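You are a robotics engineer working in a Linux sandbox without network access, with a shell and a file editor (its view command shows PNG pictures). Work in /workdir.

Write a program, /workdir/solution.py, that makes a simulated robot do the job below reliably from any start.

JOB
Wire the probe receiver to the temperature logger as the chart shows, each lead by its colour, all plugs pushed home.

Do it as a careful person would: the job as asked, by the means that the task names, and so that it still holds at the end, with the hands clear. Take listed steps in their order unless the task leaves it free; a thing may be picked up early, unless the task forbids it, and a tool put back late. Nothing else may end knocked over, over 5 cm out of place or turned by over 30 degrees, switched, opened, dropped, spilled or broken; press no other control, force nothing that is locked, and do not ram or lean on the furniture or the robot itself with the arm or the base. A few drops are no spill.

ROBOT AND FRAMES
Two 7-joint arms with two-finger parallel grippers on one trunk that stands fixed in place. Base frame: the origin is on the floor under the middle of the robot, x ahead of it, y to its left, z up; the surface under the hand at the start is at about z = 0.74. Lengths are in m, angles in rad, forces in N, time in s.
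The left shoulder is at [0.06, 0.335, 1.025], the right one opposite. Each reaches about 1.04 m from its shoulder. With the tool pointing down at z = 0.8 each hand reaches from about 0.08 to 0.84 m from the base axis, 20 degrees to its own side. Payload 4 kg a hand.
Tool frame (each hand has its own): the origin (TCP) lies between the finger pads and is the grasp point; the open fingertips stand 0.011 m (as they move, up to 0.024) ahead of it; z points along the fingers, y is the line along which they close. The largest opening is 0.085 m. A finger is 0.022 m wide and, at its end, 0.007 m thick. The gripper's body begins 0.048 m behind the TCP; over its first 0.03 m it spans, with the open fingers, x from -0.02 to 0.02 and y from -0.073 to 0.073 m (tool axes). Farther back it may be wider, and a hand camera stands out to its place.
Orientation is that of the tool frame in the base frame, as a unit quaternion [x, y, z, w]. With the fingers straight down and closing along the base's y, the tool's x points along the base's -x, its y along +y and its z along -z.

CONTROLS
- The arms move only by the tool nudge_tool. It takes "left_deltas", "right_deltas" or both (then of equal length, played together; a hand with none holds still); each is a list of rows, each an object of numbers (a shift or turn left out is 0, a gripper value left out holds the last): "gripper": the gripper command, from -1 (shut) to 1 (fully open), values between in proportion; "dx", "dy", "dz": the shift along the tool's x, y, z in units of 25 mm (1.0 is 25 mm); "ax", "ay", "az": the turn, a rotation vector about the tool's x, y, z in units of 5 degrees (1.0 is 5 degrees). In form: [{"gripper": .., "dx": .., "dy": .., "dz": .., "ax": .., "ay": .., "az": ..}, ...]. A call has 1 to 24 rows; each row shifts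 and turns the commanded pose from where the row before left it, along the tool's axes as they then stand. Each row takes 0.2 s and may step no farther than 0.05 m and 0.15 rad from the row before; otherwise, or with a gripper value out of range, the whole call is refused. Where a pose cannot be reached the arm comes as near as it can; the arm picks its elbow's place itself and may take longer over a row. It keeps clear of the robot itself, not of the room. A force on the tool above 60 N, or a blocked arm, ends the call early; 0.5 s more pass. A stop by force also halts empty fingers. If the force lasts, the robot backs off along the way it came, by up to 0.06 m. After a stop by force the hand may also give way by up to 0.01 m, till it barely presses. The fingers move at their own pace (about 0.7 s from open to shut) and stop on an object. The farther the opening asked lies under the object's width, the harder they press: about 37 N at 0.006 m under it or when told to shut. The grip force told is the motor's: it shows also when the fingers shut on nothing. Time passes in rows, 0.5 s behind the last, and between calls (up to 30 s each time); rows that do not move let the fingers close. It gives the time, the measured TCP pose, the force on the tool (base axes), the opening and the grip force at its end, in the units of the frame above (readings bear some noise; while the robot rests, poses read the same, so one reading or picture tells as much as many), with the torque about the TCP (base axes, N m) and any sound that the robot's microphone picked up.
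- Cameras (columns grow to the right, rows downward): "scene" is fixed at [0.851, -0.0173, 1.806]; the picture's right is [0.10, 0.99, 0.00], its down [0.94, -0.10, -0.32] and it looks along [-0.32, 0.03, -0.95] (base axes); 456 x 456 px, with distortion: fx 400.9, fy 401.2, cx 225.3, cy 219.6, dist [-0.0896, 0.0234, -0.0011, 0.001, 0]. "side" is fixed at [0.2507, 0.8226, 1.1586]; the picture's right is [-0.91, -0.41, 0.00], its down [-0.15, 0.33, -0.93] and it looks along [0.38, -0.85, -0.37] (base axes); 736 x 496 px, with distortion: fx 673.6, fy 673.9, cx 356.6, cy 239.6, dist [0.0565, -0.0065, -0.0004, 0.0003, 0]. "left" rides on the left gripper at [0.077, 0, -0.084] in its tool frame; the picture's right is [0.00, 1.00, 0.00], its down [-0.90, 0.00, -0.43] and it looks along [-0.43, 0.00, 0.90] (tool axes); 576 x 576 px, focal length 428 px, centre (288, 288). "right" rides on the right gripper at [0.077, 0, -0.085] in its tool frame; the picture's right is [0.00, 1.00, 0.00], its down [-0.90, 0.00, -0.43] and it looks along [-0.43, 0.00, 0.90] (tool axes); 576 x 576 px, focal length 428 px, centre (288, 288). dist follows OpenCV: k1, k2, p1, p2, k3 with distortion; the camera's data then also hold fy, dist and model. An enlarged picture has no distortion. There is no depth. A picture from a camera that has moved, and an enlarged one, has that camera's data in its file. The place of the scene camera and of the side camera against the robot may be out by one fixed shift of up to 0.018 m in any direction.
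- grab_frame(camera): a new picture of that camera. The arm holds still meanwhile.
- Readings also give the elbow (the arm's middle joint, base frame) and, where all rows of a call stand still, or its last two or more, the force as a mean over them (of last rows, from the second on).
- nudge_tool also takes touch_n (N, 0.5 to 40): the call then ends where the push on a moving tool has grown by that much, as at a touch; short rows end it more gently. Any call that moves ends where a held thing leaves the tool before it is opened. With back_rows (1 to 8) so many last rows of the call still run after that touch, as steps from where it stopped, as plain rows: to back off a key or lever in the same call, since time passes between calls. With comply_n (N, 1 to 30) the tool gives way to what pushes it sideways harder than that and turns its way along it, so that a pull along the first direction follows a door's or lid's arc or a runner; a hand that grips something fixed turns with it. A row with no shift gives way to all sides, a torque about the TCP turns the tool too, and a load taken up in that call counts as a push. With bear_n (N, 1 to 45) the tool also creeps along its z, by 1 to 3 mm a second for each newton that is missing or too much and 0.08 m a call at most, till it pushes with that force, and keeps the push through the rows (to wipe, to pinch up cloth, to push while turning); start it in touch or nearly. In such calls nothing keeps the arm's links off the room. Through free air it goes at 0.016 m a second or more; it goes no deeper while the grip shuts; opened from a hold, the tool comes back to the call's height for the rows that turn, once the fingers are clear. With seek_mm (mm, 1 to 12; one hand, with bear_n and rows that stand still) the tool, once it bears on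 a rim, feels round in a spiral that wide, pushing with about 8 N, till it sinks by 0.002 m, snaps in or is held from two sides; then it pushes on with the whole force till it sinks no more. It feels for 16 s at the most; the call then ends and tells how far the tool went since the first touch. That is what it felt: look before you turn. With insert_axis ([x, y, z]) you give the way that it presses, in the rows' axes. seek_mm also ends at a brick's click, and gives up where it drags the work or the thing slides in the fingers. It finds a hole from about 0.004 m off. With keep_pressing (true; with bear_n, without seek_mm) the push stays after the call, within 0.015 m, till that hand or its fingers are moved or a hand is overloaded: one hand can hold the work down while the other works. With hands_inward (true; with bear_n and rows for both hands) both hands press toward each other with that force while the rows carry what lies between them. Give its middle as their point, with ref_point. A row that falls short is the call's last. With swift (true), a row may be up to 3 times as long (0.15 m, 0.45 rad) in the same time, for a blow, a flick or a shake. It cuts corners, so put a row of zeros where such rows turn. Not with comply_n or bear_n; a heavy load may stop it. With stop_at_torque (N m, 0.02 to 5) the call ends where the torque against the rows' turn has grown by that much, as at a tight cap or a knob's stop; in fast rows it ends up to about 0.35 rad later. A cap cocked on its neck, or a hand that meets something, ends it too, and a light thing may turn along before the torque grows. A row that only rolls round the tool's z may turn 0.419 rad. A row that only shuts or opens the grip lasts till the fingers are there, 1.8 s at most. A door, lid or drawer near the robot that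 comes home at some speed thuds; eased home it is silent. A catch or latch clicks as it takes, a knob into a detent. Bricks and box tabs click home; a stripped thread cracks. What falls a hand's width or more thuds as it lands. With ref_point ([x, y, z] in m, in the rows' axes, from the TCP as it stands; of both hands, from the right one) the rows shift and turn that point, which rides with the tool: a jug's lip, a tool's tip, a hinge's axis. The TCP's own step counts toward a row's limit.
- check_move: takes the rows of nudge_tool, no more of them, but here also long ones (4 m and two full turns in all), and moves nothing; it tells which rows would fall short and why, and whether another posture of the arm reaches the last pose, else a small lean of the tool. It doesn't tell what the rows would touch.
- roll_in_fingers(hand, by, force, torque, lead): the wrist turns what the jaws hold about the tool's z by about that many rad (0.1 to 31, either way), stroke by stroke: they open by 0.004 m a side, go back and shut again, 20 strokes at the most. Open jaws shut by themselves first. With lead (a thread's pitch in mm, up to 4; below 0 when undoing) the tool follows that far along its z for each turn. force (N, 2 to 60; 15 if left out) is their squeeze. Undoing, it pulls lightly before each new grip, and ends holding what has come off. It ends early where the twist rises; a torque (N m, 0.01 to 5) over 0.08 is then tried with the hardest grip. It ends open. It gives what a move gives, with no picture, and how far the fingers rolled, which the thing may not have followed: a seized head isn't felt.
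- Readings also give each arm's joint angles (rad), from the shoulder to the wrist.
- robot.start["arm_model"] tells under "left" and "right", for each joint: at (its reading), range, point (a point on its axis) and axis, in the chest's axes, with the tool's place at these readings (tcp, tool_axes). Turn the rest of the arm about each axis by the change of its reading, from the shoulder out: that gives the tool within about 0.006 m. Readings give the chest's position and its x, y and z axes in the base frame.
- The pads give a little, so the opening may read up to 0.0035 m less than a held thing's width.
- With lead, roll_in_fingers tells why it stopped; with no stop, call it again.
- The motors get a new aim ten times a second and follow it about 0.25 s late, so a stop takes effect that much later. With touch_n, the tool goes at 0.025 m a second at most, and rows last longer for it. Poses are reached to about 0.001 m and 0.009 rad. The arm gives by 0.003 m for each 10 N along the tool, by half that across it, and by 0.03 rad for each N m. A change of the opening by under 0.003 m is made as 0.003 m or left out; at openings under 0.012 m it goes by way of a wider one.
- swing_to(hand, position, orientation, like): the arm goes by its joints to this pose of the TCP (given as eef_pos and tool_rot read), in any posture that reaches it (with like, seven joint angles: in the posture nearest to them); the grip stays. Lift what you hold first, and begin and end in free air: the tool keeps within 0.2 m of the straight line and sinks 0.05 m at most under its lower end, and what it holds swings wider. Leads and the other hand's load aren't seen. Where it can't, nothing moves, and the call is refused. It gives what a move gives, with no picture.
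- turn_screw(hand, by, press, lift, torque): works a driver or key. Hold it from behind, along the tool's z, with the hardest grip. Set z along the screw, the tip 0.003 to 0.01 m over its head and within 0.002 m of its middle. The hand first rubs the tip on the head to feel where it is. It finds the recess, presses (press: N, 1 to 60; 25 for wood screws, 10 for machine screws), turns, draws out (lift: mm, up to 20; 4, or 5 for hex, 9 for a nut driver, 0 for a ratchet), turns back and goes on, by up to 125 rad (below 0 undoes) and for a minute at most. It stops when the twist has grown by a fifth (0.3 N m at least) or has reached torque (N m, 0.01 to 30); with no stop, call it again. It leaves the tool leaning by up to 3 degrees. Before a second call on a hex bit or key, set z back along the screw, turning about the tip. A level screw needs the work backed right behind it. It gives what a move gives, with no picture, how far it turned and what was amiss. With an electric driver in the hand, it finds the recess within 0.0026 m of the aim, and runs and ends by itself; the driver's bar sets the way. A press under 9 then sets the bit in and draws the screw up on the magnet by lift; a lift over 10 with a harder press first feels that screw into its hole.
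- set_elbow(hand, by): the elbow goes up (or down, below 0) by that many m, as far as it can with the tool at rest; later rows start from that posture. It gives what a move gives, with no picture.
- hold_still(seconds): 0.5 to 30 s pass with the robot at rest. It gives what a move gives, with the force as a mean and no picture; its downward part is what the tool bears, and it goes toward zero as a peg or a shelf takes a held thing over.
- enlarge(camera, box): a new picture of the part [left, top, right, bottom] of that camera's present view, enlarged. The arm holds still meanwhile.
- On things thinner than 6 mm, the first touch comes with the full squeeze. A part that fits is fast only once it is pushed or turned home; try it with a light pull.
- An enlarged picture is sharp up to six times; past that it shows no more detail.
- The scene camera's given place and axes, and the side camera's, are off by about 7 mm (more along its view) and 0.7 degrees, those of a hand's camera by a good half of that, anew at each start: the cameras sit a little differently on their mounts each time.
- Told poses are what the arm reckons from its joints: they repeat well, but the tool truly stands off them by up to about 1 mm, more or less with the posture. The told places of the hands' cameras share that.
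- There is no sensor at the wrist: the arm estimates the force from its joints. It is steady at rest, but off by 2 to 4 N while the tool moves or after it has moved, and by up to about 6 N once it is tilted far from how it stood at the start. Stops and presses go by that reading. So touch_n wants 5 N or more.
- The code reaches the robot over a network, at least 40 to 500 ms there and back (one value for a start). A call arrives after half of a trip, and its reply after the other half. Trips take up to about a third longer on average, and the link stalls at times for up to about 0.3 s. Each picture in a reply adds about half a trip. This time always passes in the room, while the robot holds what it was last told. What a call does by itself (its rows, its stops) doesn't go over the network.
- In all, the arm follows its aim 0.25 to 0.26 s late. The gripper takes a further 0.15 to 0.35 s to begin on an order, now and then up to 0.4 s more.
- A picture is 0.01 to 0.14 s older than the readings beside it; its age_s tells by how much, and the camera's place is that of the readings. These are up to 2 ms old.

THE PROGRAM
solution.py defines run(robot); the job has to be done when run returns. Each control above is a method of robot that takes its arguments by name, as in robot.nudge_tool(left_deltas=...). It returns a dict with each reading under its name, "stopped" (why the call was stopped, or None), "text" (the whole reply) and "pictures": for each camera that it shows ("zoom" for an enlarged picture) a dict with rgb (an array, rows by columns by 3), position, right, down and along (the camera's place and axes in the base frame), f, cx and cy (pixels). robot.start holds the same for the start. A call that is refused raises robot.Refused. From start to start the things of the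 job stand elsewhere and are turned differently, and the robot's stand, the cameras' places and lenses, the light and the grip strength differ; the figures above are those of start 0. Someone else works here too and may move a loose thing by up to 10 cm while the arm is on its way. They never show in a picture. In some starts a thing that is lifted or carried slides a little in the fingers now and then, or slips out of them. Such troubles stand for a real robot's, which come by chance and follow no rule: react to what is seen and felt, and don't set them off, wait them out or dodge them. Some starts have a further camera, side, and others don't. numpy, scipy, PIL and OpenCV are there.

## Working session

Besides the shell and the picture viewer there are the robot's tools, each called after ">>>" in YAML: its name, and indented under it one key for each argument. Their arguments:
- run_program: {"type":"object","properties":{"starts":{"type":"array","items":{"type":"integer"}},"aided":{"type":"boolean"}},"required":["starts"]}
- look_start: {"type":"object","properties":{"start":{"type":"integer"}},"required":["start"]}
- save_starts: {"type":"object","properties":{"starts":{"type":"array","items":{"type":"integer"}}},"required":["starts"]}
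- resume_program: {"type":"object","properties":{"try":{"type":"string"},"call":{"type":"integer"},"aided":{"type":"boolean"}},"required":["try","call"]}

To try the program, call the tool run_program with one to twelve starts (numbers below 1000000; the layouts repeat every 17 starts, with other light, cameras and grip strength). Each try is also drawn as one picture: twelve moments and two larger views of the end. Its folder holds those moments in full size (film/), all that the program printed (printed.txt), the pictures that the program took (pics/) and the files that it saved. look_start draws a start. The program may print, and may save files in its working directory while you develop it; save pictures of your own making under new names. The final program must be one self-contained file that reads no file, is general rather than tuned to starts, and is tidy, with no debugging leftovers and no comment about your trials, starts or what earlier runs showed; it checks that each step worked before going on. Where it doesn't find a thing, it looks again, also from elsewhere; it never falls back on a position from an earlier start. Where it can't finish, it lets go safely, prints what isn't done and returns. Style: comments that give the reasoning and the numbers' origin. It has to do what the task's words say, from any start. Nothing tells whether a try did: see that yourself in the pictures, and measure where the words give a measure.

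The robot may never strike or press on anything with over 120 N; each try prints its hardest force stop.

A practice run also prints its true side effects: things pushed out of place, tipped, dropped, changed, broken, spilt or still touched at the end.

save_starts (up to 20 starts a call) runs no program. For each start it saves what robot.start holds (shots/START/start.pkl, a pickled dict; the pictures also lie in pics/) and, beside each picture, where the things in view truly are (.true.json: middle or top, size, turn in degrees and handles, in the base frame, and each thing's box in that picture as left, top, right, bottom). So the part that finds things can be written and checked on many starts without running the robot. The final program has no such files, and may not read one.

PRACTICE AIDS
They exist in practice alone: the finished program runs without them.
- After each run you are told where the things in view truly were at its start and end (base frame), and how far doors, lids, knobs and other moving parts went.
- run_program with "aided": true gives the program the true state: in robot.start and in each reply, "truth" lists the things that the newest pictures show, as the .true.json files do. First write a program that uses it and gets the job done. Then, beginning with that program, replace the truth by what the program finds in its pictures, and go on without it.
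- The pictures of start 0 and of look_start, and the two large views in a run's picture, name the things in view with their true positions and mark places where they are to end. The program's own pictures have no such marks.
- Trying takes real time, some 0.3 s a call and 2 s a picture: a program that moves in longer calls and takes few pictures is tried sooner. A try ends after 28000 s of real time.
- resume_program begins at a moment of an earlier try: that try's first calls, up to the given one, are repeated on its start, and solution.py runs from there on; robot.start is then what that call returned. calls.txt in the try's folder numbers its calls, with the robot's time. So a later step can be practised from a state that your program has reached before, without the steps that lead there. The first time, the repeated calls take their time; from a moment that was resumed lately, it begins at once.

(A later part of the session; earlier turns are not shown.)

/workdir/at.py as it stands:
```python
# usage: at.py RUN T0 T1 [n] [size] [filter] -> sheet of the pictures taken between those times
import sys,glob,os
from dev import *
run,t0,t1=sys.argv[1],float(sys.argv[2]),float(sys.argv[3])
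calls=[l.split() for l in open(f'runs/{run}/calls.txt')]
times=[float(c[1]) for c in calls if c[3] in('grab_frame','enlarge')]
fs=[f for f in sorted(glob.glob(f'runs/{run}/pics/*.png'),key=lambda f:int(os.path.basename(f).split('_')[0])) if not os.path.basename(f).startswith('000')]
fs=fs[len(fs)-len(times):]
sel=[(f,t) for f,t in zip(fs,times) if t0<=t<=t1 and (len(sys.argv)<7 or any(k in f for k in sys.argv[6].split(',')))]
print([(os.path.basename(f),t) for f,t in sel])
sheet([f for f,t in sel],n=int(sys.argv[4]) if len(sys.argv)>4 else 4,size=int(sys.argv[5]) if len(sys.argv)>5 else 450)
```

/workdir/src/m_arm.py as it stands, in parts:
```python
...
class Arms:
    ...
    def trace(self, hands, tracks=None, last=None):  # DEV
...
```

View /workdir/v/b.png

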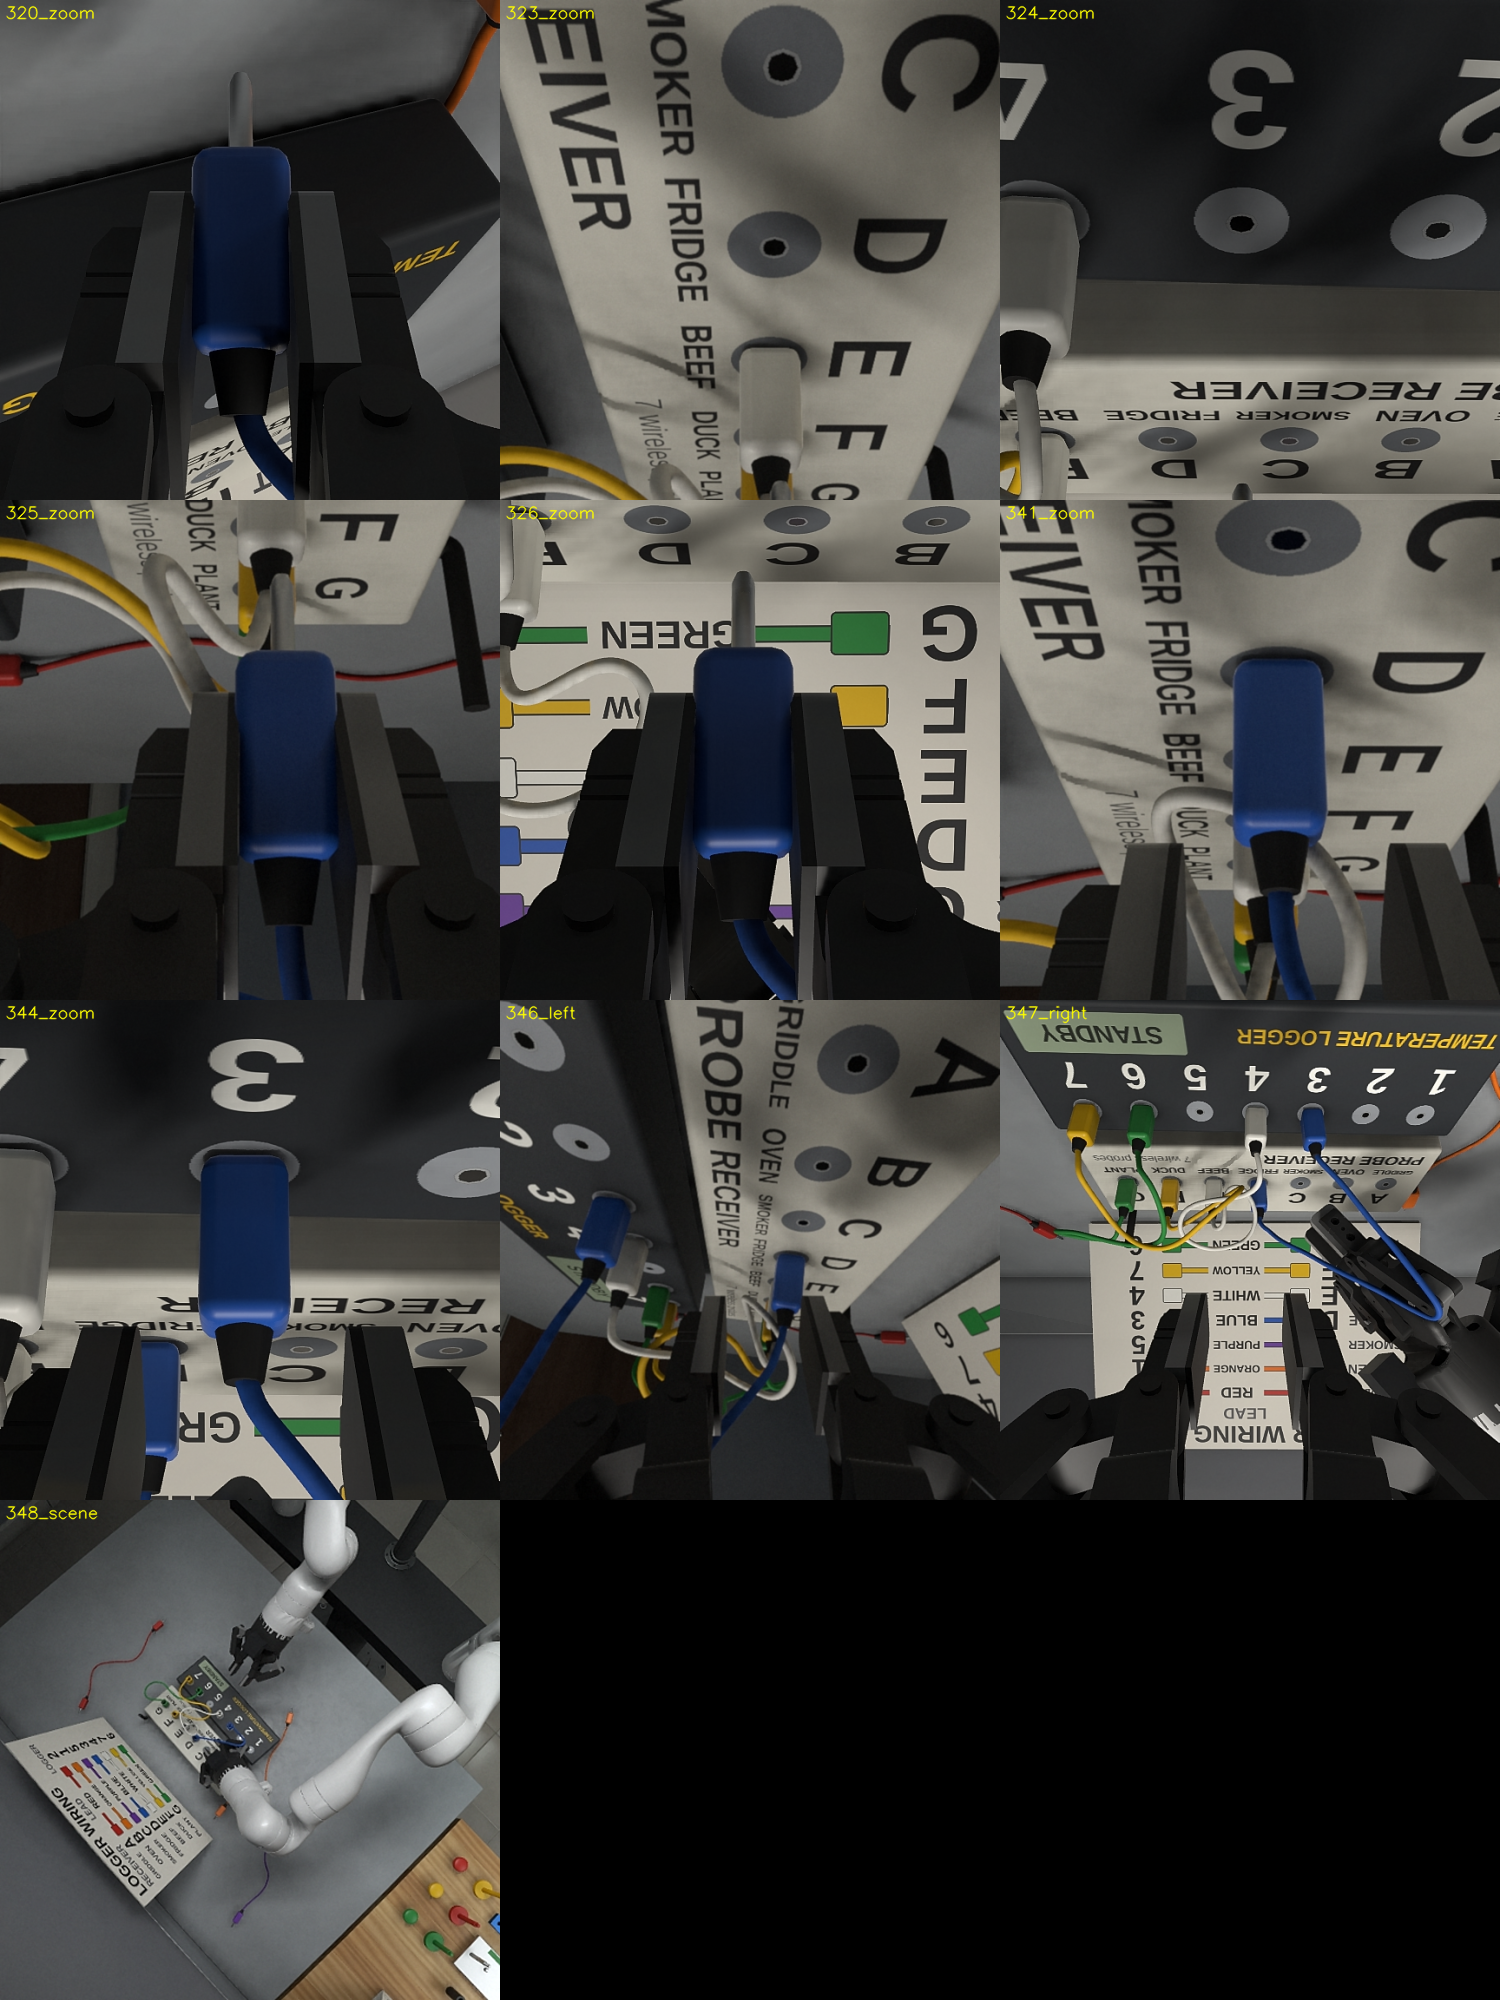

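View /workdir/v/a.png

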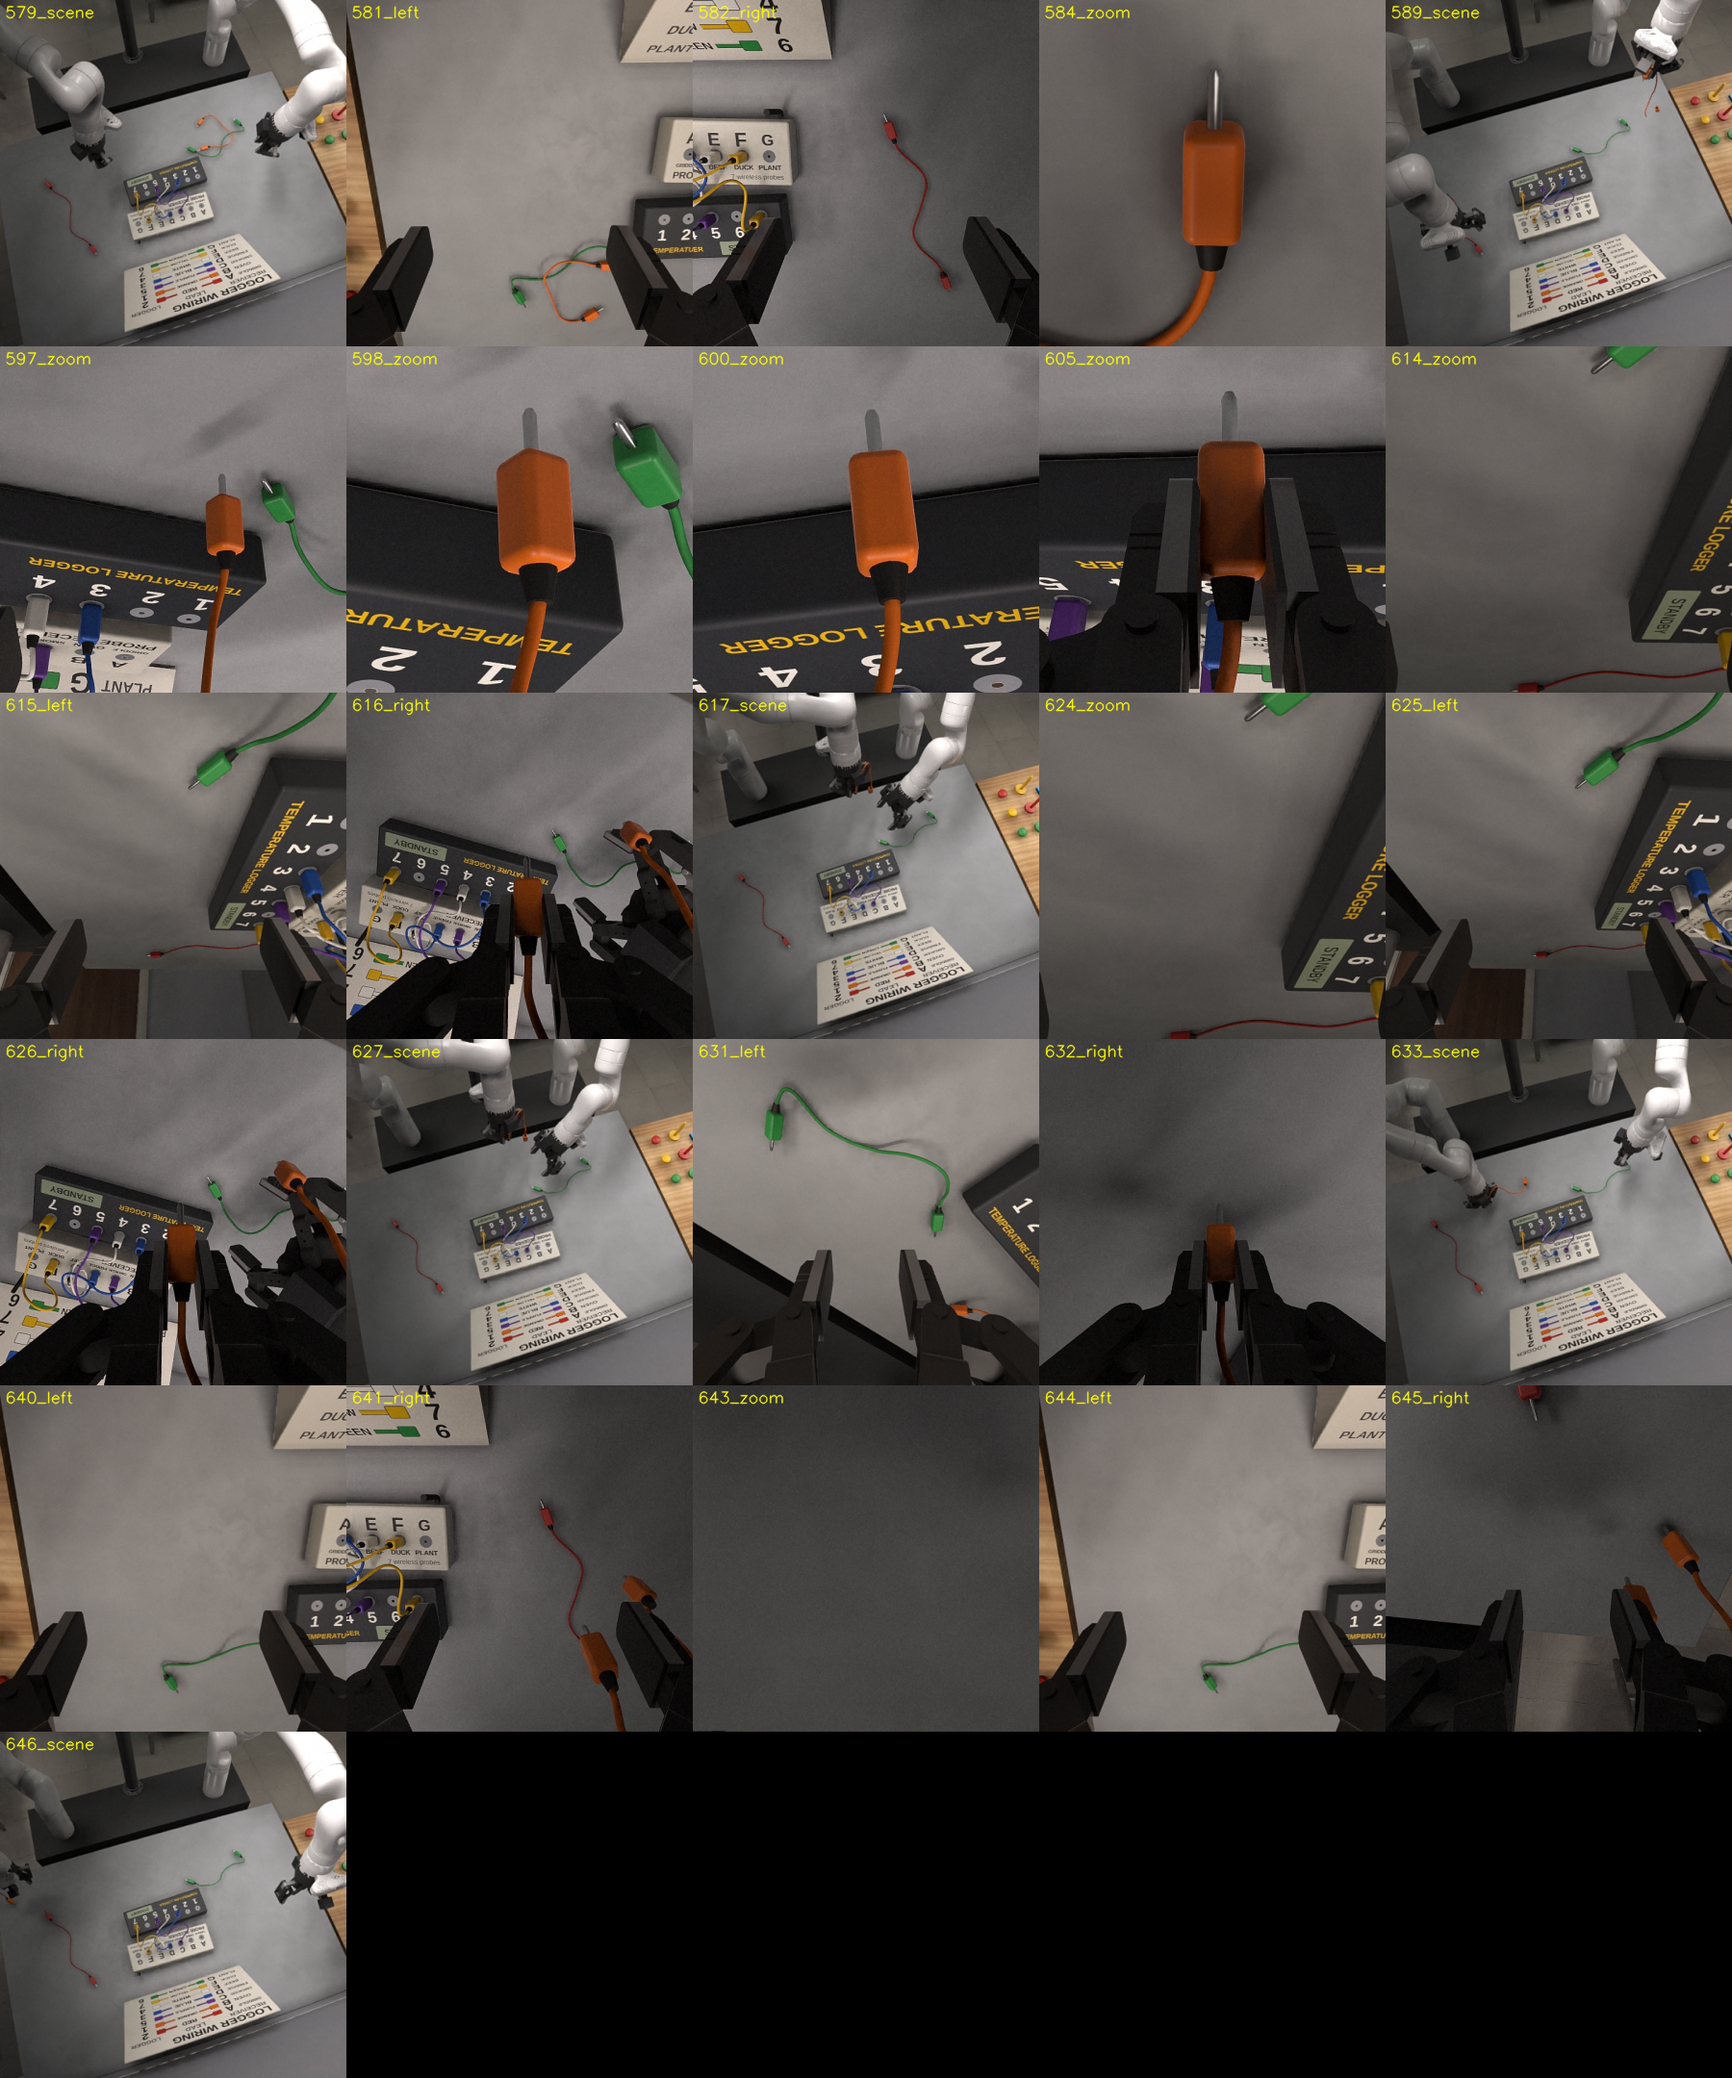

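```bash
cd /workdir && grep -E "^(HANG|HELD|GUESS|CLOSE|TROUBLE|STATE|   yaw)" runs/022_start103/trace.txt | sed -n 1,34p | cut -c1-140; python at.py 022_start103 85 228 6 300 zoom
```

```text
STATE 49.5 []
CLOSE green [ 0.5083 -0.2516  0.7464] [-0.9761  0.2086 -0.0617] tilt 86.5 roll 81 score 0.90 None
STATE 66.0 ['right']
GUESS green [0.4067 0.0232 0.795 ] [ 0.0959 -0.1282 -0.9871] tilt 9.2 roll 58 score 0.98 None
HANG green [0.4053 0.0276 0.7956] [ 0.0941 -0.1287 -0.9872] tilt 9.2 roll 57 score 0.97 None
   yaw 56 askew 9.663899834343116
HELD left in tool [ 3.   0.8 17.4] tip [20.5  1.1 39.3] angle 38.6 clear 3.9 score 0.97 width 0.014 True
STATE 100.3 ['right', 'left']
STATE 108.1 ['left']
GUESS green [0.4403 0.0134 0.8023] [-0.3358  0.087  -0.9379] tilt 20.3 roll 56 score 0.96 None
HANG green [0.4397 0.0146 0.802 ] [-0.3627  0.0893 -0.9276] tilt 21.9 roll 51 score 0.93 None
   yaw 158 askew 27.295905633989584
TROUBLE 138.2 take_hanging the fingers missed the plug
STATE 145.2 ['left']
GUESS green [0.438  0.0152 0.8016] [-0.3097  0.0837 -0.9471] tilt 18.7 roll 58 score 0.96 None
HANG green [0.4386 0.0156 0.8013] [-0.33    0.078  -0.9407] tilt 19.8 roll 51 score 0.94 None
   yaw 158 askew 27.77352498043465
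HELD right in tool [-1.2  1.5  9.7] tip [18.9  0.5 29.2] angle 45.9 clear -4.7 score 0.38 width 0.0144 False
STATE 166.7 ['left', 'right']
STATE 173.8 ['left']
GUESS green [0.4403 0.0152 0.8013] [-0.352   0.0713 -0.9333] tilt 21.0 roll 59 score 0.96 None
HANG green [0.4409 0.017  0.8007] [-0.3617  0.0738 -0.9294] tilt 21.7 roll 53 score 0.95 None
   yaw 164 askew 28.502038210675906
TROUBLE 198.0 take_hanging the fingers missed the plug
STATE 205.1 ['left']
GUESS green [0.4385 0.0155 0.8007] [-0.2811  0.0801 -0.9563] tilt 17.0 roll 47 score 0.96 None
HANG green [0.4394 0.0159 0.8001] [-0.3327  0.0666 -0.9407] tilt 19.8 roll 53 score 0.95 None
   yaw 158 askew 25.40039174126226
HELD right in tool [-8.5  0.6 21. ] tip [ 9.3  1.  42.6] angle 39.5 clear -0.7 score 0.97 width 0.0144 False
STATE 227.5 ['left', 'right']
TROUBLE 229.0 put_down a move was stopped
STATE 229.0 ['left', 'right']
STATE 236.8 ['left']
GUESS green [0.4387 0.0154 0.8013] [-0.3315  0.0889 -0.9393] tilt 20.1 roll 66 score 0.94 None
[('051_zoom.png', 92.5), ('052_zoom.png', 93.0), ('055_zoom.png', 95.1), ('061_zoom.png', 100.5), ('073_zoom.png', 127.0), ('074_zoom.png', 127.6), ('076_zoom.png', 129.8), ('094_zoom.png', 158.2), ('095_zoom.png', 158.8), ('097_zoom.png', 161.2), ('103_zoom.png', 166.9), ('113_zoom.png', 189.2), ('114_zoom.png', 189.8), ('116_zoom.png', 191.9), ('132_zoom.png', 218.4), ('133_zoom.png', 218.9), ('135_zoom.png', 221.1), ('141_zoom.png', 227.8)]
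```

View /workdir/v/a.png

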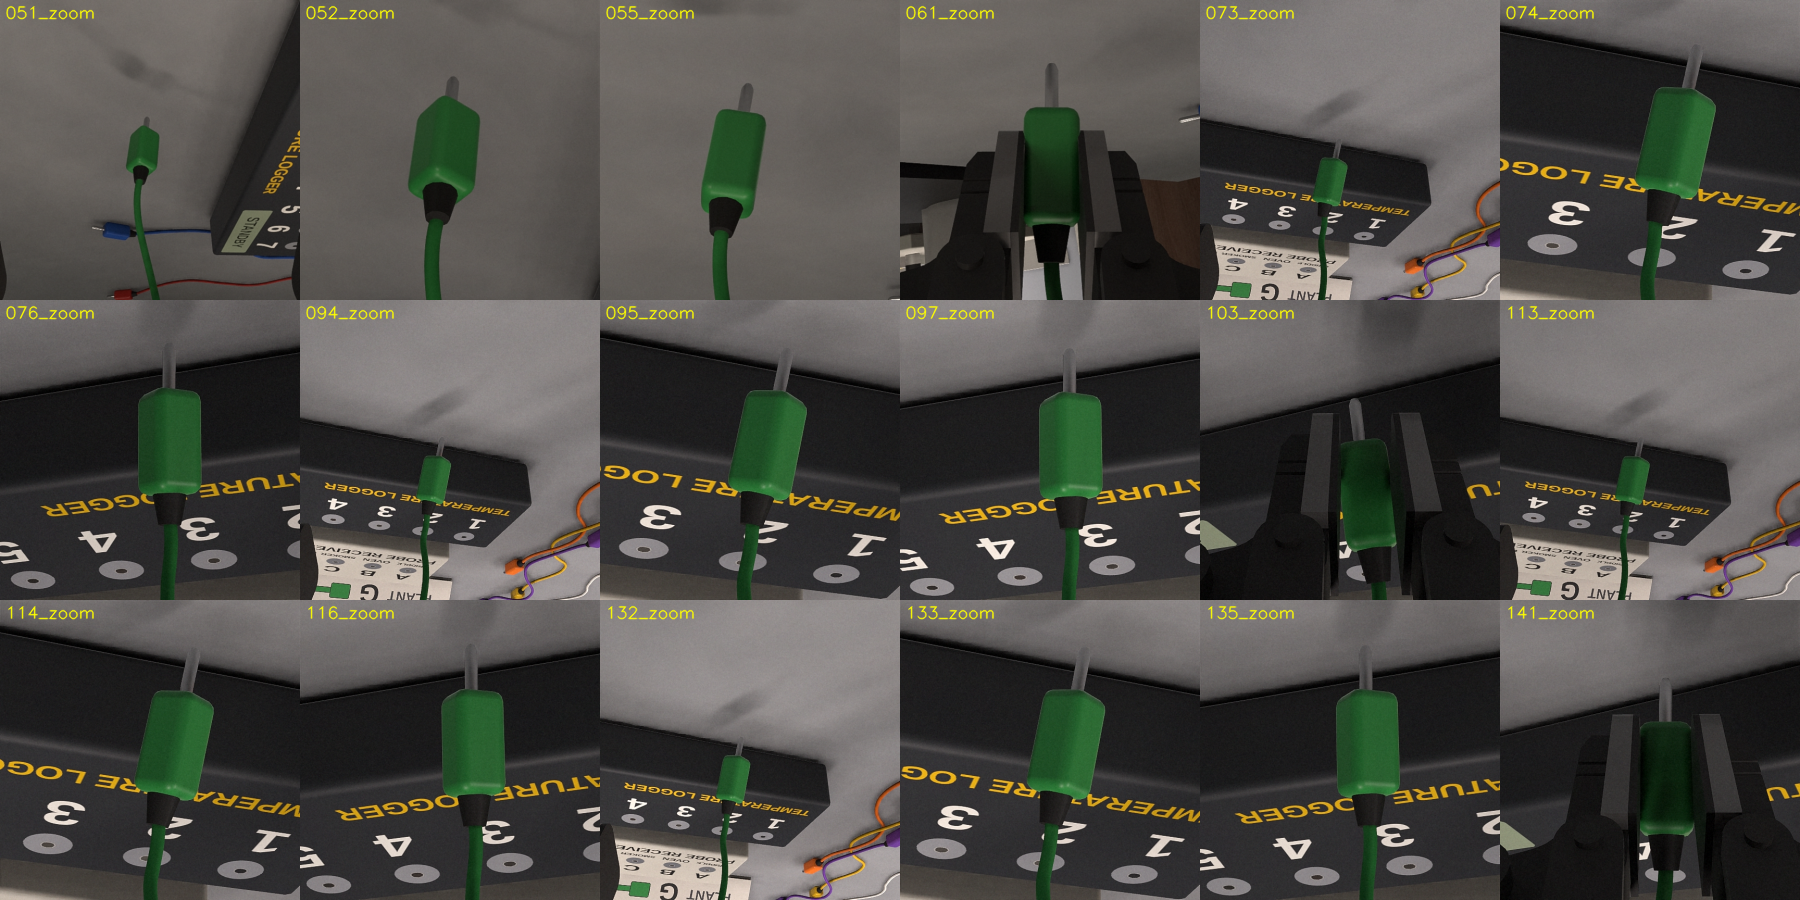

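```bash
cd /workdir && cat > t11.py <<'EOF'
import re,sys,glob,numpy as np
rows=[]
for d in sys.argv[1:]:
    L=open(d+'/trace.txt').read().split('\n')
    for i,l in enumerate(L):
        if l.startswith('HANG'):
            v=[np.array(x.split(),float) for x in re.findall(r'\[([^\]]*)\]',l)[:2]]
            yaw=None;res=None
            for m in L[i+1:i+40]:
                if m.startswith('   yaw'): yaw=float(m.split()[1]); 
                if m.startswith(('HELD','TROUBLE')): res=m;break
            if yaw is None or res is None: continue
            s=np.array([np.cos(np.radians(yaw)),np.sin(np.radians(yaw)),0]); t=np.degrees(np.arcsin(v[1]@s)); u=np.degrees(np.arcsin(np.cross(s,v[1])[2]))
            x=float(re.findall(r'\[\s*([-\d.]+)',res)[0]) if res.startswith('HELD') else np.nan
            rows.append((d[5:],l.split()[1],'L' if yaw<130 else 'R',t,u,x,res[:60] if not res.startswith('HELD') else ''))
for h in 'LR':
    print(h)
    for lo in range(-30,30,5):
        r=[q for q in rows if q[2]==h and lo<=q[3]<lo+5]
        if r: print('  toward %d..%d'%(lo,lo+5),len(r),' '.join('%.0f'%q[5] for q in r))
import collections
D=collections.defaultdict(list)
for q in rows: D[q[1]].append('%.0f'%np.hypot(q[3],q[4]))
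for c,v in D.items(): print(c,' '.join(v))
EOF
python t11.py runs/02[12]_start* 2>&1 | tail -40; grep -E "^(HANG|HELD|CLOSE|TROUBLE)" runs/022_start110/trace.txt | awk '/blue/{f=1} f' | sed -n 1,30p | cut -c1-130
```

```text
L
  toward -20..-15 1 4
  toward -5..0 16 4 4 4 3 5 4 4 2 5 3 4 5 4 4 5 5
  toward 5..10 9 5 4 5 5 4 4 4 5 -4
  toward 10..15 8 4 4 3 4 4 3 4 5
  toward 15..20 3 2 3 6
  toward 20..25 1 -3
  toward 25..30 7 nan nan nan nan nan nan nan
R
  toward -25..-20 1 2
  toward -10..-5 16 6 8 2 2 4 5 4 4 7 5 2 4 6 3 3 2
  toward -5..0 2 3 4
  toward 0..5 2 3 4
  toward 5..10 2 5 2
  toward 10..15 14 4 2 7 3 2 4 5 6 4 -9 6 4 3 2
  toward 15..20 5 -1 -8 -4 -5 nan
  toward 20..25 8 nan nan nan -13 -14 -9 -10 3
green 9 18 9 22 20 22 20 22 20 22 20 22 22 21 9 18 9 16 9 18 9 18
yellow 9 19 9 20 4 22 9 14 15 19 9 17
white 10 18 10 21 10 20 9 21 10 14 10 23
blue 10 18 10 16 10 27 9 18 9 15 32 24 9 20 20
purple 10 18 9 18 6 21 9 20 9 18 9 16
orange 9 18 9 23 26 26 31 29 29 28 29 29 9 19 10 20
red 9 18 9 18 8 20
CLOSE blue [ 0.4006 -0.2226  0.747 ] [-0.9831  0.1824 -0.0142] tilt 89.2 roll 43 score 0.91 None
HANG blue [0.4076 0.0299 0.7912] [ 0.0978 -0.1212 -0.9878] tilt 9.0 roll 56 score 0.95 None
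HELD left in tool [ 3.6 -0.8 17.4] tip [21.  -0.6 39.3] angle 38.5 clear 4.2 score 0.89 width 0.014 True
HANG blue [0.4378 0.0132 0.7972] [-0.2587  0.0513 -0.9646] tilt 15.3 roll 43 score 0.95 None
HELD right in tool [-9.   1.2 26.6] tip [ 8.   1.1 48.8] angle 37.5 clear 3.9 score 0.85 width 0.0148 False
TROUBLE 513.0 take_hanging a move was stopped
TROUBLE 534.1 take_hanging a move was stopped
CLOSE blue [0.3776 0.2653 0.7476] [0.4761 0.8794 0.0075] tilt 90.4 roll 64 score 0.55 None
TROUBLE 582.2 pick the fingers missed the plug
CLOSE blue [0.3768 0.2659 0.7477] [ 0.4387  0.8974 -0.0467] tilt 87.3 roll 50 score 0.56 None
TROUBLE 610.0 pick the fingers missed the plug
CLOSE blue [0.4215 0.0115 0.7468] [-0.267  -0.959  -0.0951] tilt 84.5 roll 81 score 0.88 None
HANG blue [0.4205 0.023  0.8128] [-0.5684 -0.4117 -0.7123] tilt 44.6 roll 86 score 0.94 None
TROUBLE 665.3 take_hanging the plug does not hang free
HANG blue [0.4191 0.0247 0.8126] [-0.5715 -0.41   -0.7108] tilt 44.7 roll 86 score 0.94 None
TROUBLE 686.1 take_hanging the plug does not hang free
CLOSE blue [0.4003 0.2674 0.7465] [-0.8248  0.5355 -0.1817] tilt 79.5 roll 48 score 0.63 None
HANG blue [0.4193 0.0236 0.8239] [-0.5533 -0.434  -0.711 ] tilt 44.7 roll 89 score 0.97 None
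TROUBLE 749.6 take_hanging the plug does not hang free
HANG blue [0.4189 0.0239 0.8241] [-0.5496 -0.4374 -0.7117] tilt 44.6 roll 90 score 0.97 None
TROUBLE 771.7 take_hanging the plug does not hang free
CLOSE blue [0.4179 0.295  0.7469] [-0.9869  0.0184 -0.1605] tilt 80.8 roll 89 score 0.91 None
HANG blue [0.3914 0.0064 0.8124] [-0.3031 -0.5691 -0.7643] tilt 40.2 roll 2 score 0.89 None
TROUBLE 836.8 take_hanging the plug does not hang free
HANG blue [0.391  0.0074 0.8122] [-0.2952 -0.5704 -0.7665] tilt 40.0 roll 2 score 0.89 None
TROUBLE 859.2 take_hanging the plug does not hang free
CLOSE blue [0.4086 0.2815 0.747 ] [-0.8959  0.4355 -0.0882] tilt 84.9 roll 44 score 0.43 None
TROUBLE 890.4 pick the plug is no longer there
CLOSE blue [0.4136 0.0548 0.7463] [-0.9996  0.0231 -0.0162] tilt 89.1 roll 88 score 0.86 None
HANG blue [0.4168 0.0547 0.8214] [-0.3455 -0.4152 -0.8415] tilt 32.7 roll 6 score 0.96 None
```

```bash
cd /workdir && python at.py 022_start110 407 700 7 255
```

```text
[('265_scene.png', 407.1), ('268_left.png', 414.5), ('269_right.png', 414.6), ('271_zoom.png', 420.4), ('277_scene.png', 429.6), ('283_zoom.png', 448.4), ('284_zoom.png', 448.7), ('286_zoom.png', 450.6), ('292_zoom.png', 455.8), ('302_zoom.png', 480.1), ('303_zoom.png', 480.5), ('305_zoom.png', 482.2), ('310_zoom.png', 487.9), ('319_zoom.png', 510.5), ('320_zoom.png', 510.8), ('322_left.png', 513.1), ('323_right.png', 513.2), ('324_scene.png', 513.4), ('331_zoom.png', 531.1), ('332_zoom.png', 531.5), ('334_left.png', 534.2), ('335_right.png', 534.3), ('336_scene.png', 534.5), ('340_left.png', 544.9), ('341_right.png', 545.1), ('342_scene.png', 545.2), ('349_left.png', 572.0), ('350_right.png', 572.2), ('353_zoom.png', 577.4), ('357_left.png', 582.2), ('358_right.png', 582.4), ('359_scene.png',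 582.5), ('366_left.png', 600.6), ('367_right.png', 600.7), ('369_zoom.png', 606.1), ('373_left.png', 610.1), ('374_right.png', 610.3), ('375_scene.png', 610.4), ('381_left.png', 622.6), ('382_right.png', 622.8), ('383_scene.png', 622.9), ('389_left.png', 632.6), ('390_right.png', 632.7), ('392_zoom.png', 638.5), ('402_zoom.png', 663.3), ('403_zoom.png', 663.6), ('405_zoom.png', 665.3), ('406_left.png', 665.9), ('407_right.png', 666.0), ('408_scene.png', 666.2), ('415_zoom.png', 684.2), ('416_zoom.png', 684.5), ('418_zoom.png', 686.2), ('419_left.png', 686.6), ('420_right.png', 686.8), ('421_scene.png', 686.9), ('425_left.png', 697.6), ('426_right.png', 697.8), ('427_scene.png', 697.9)]
```

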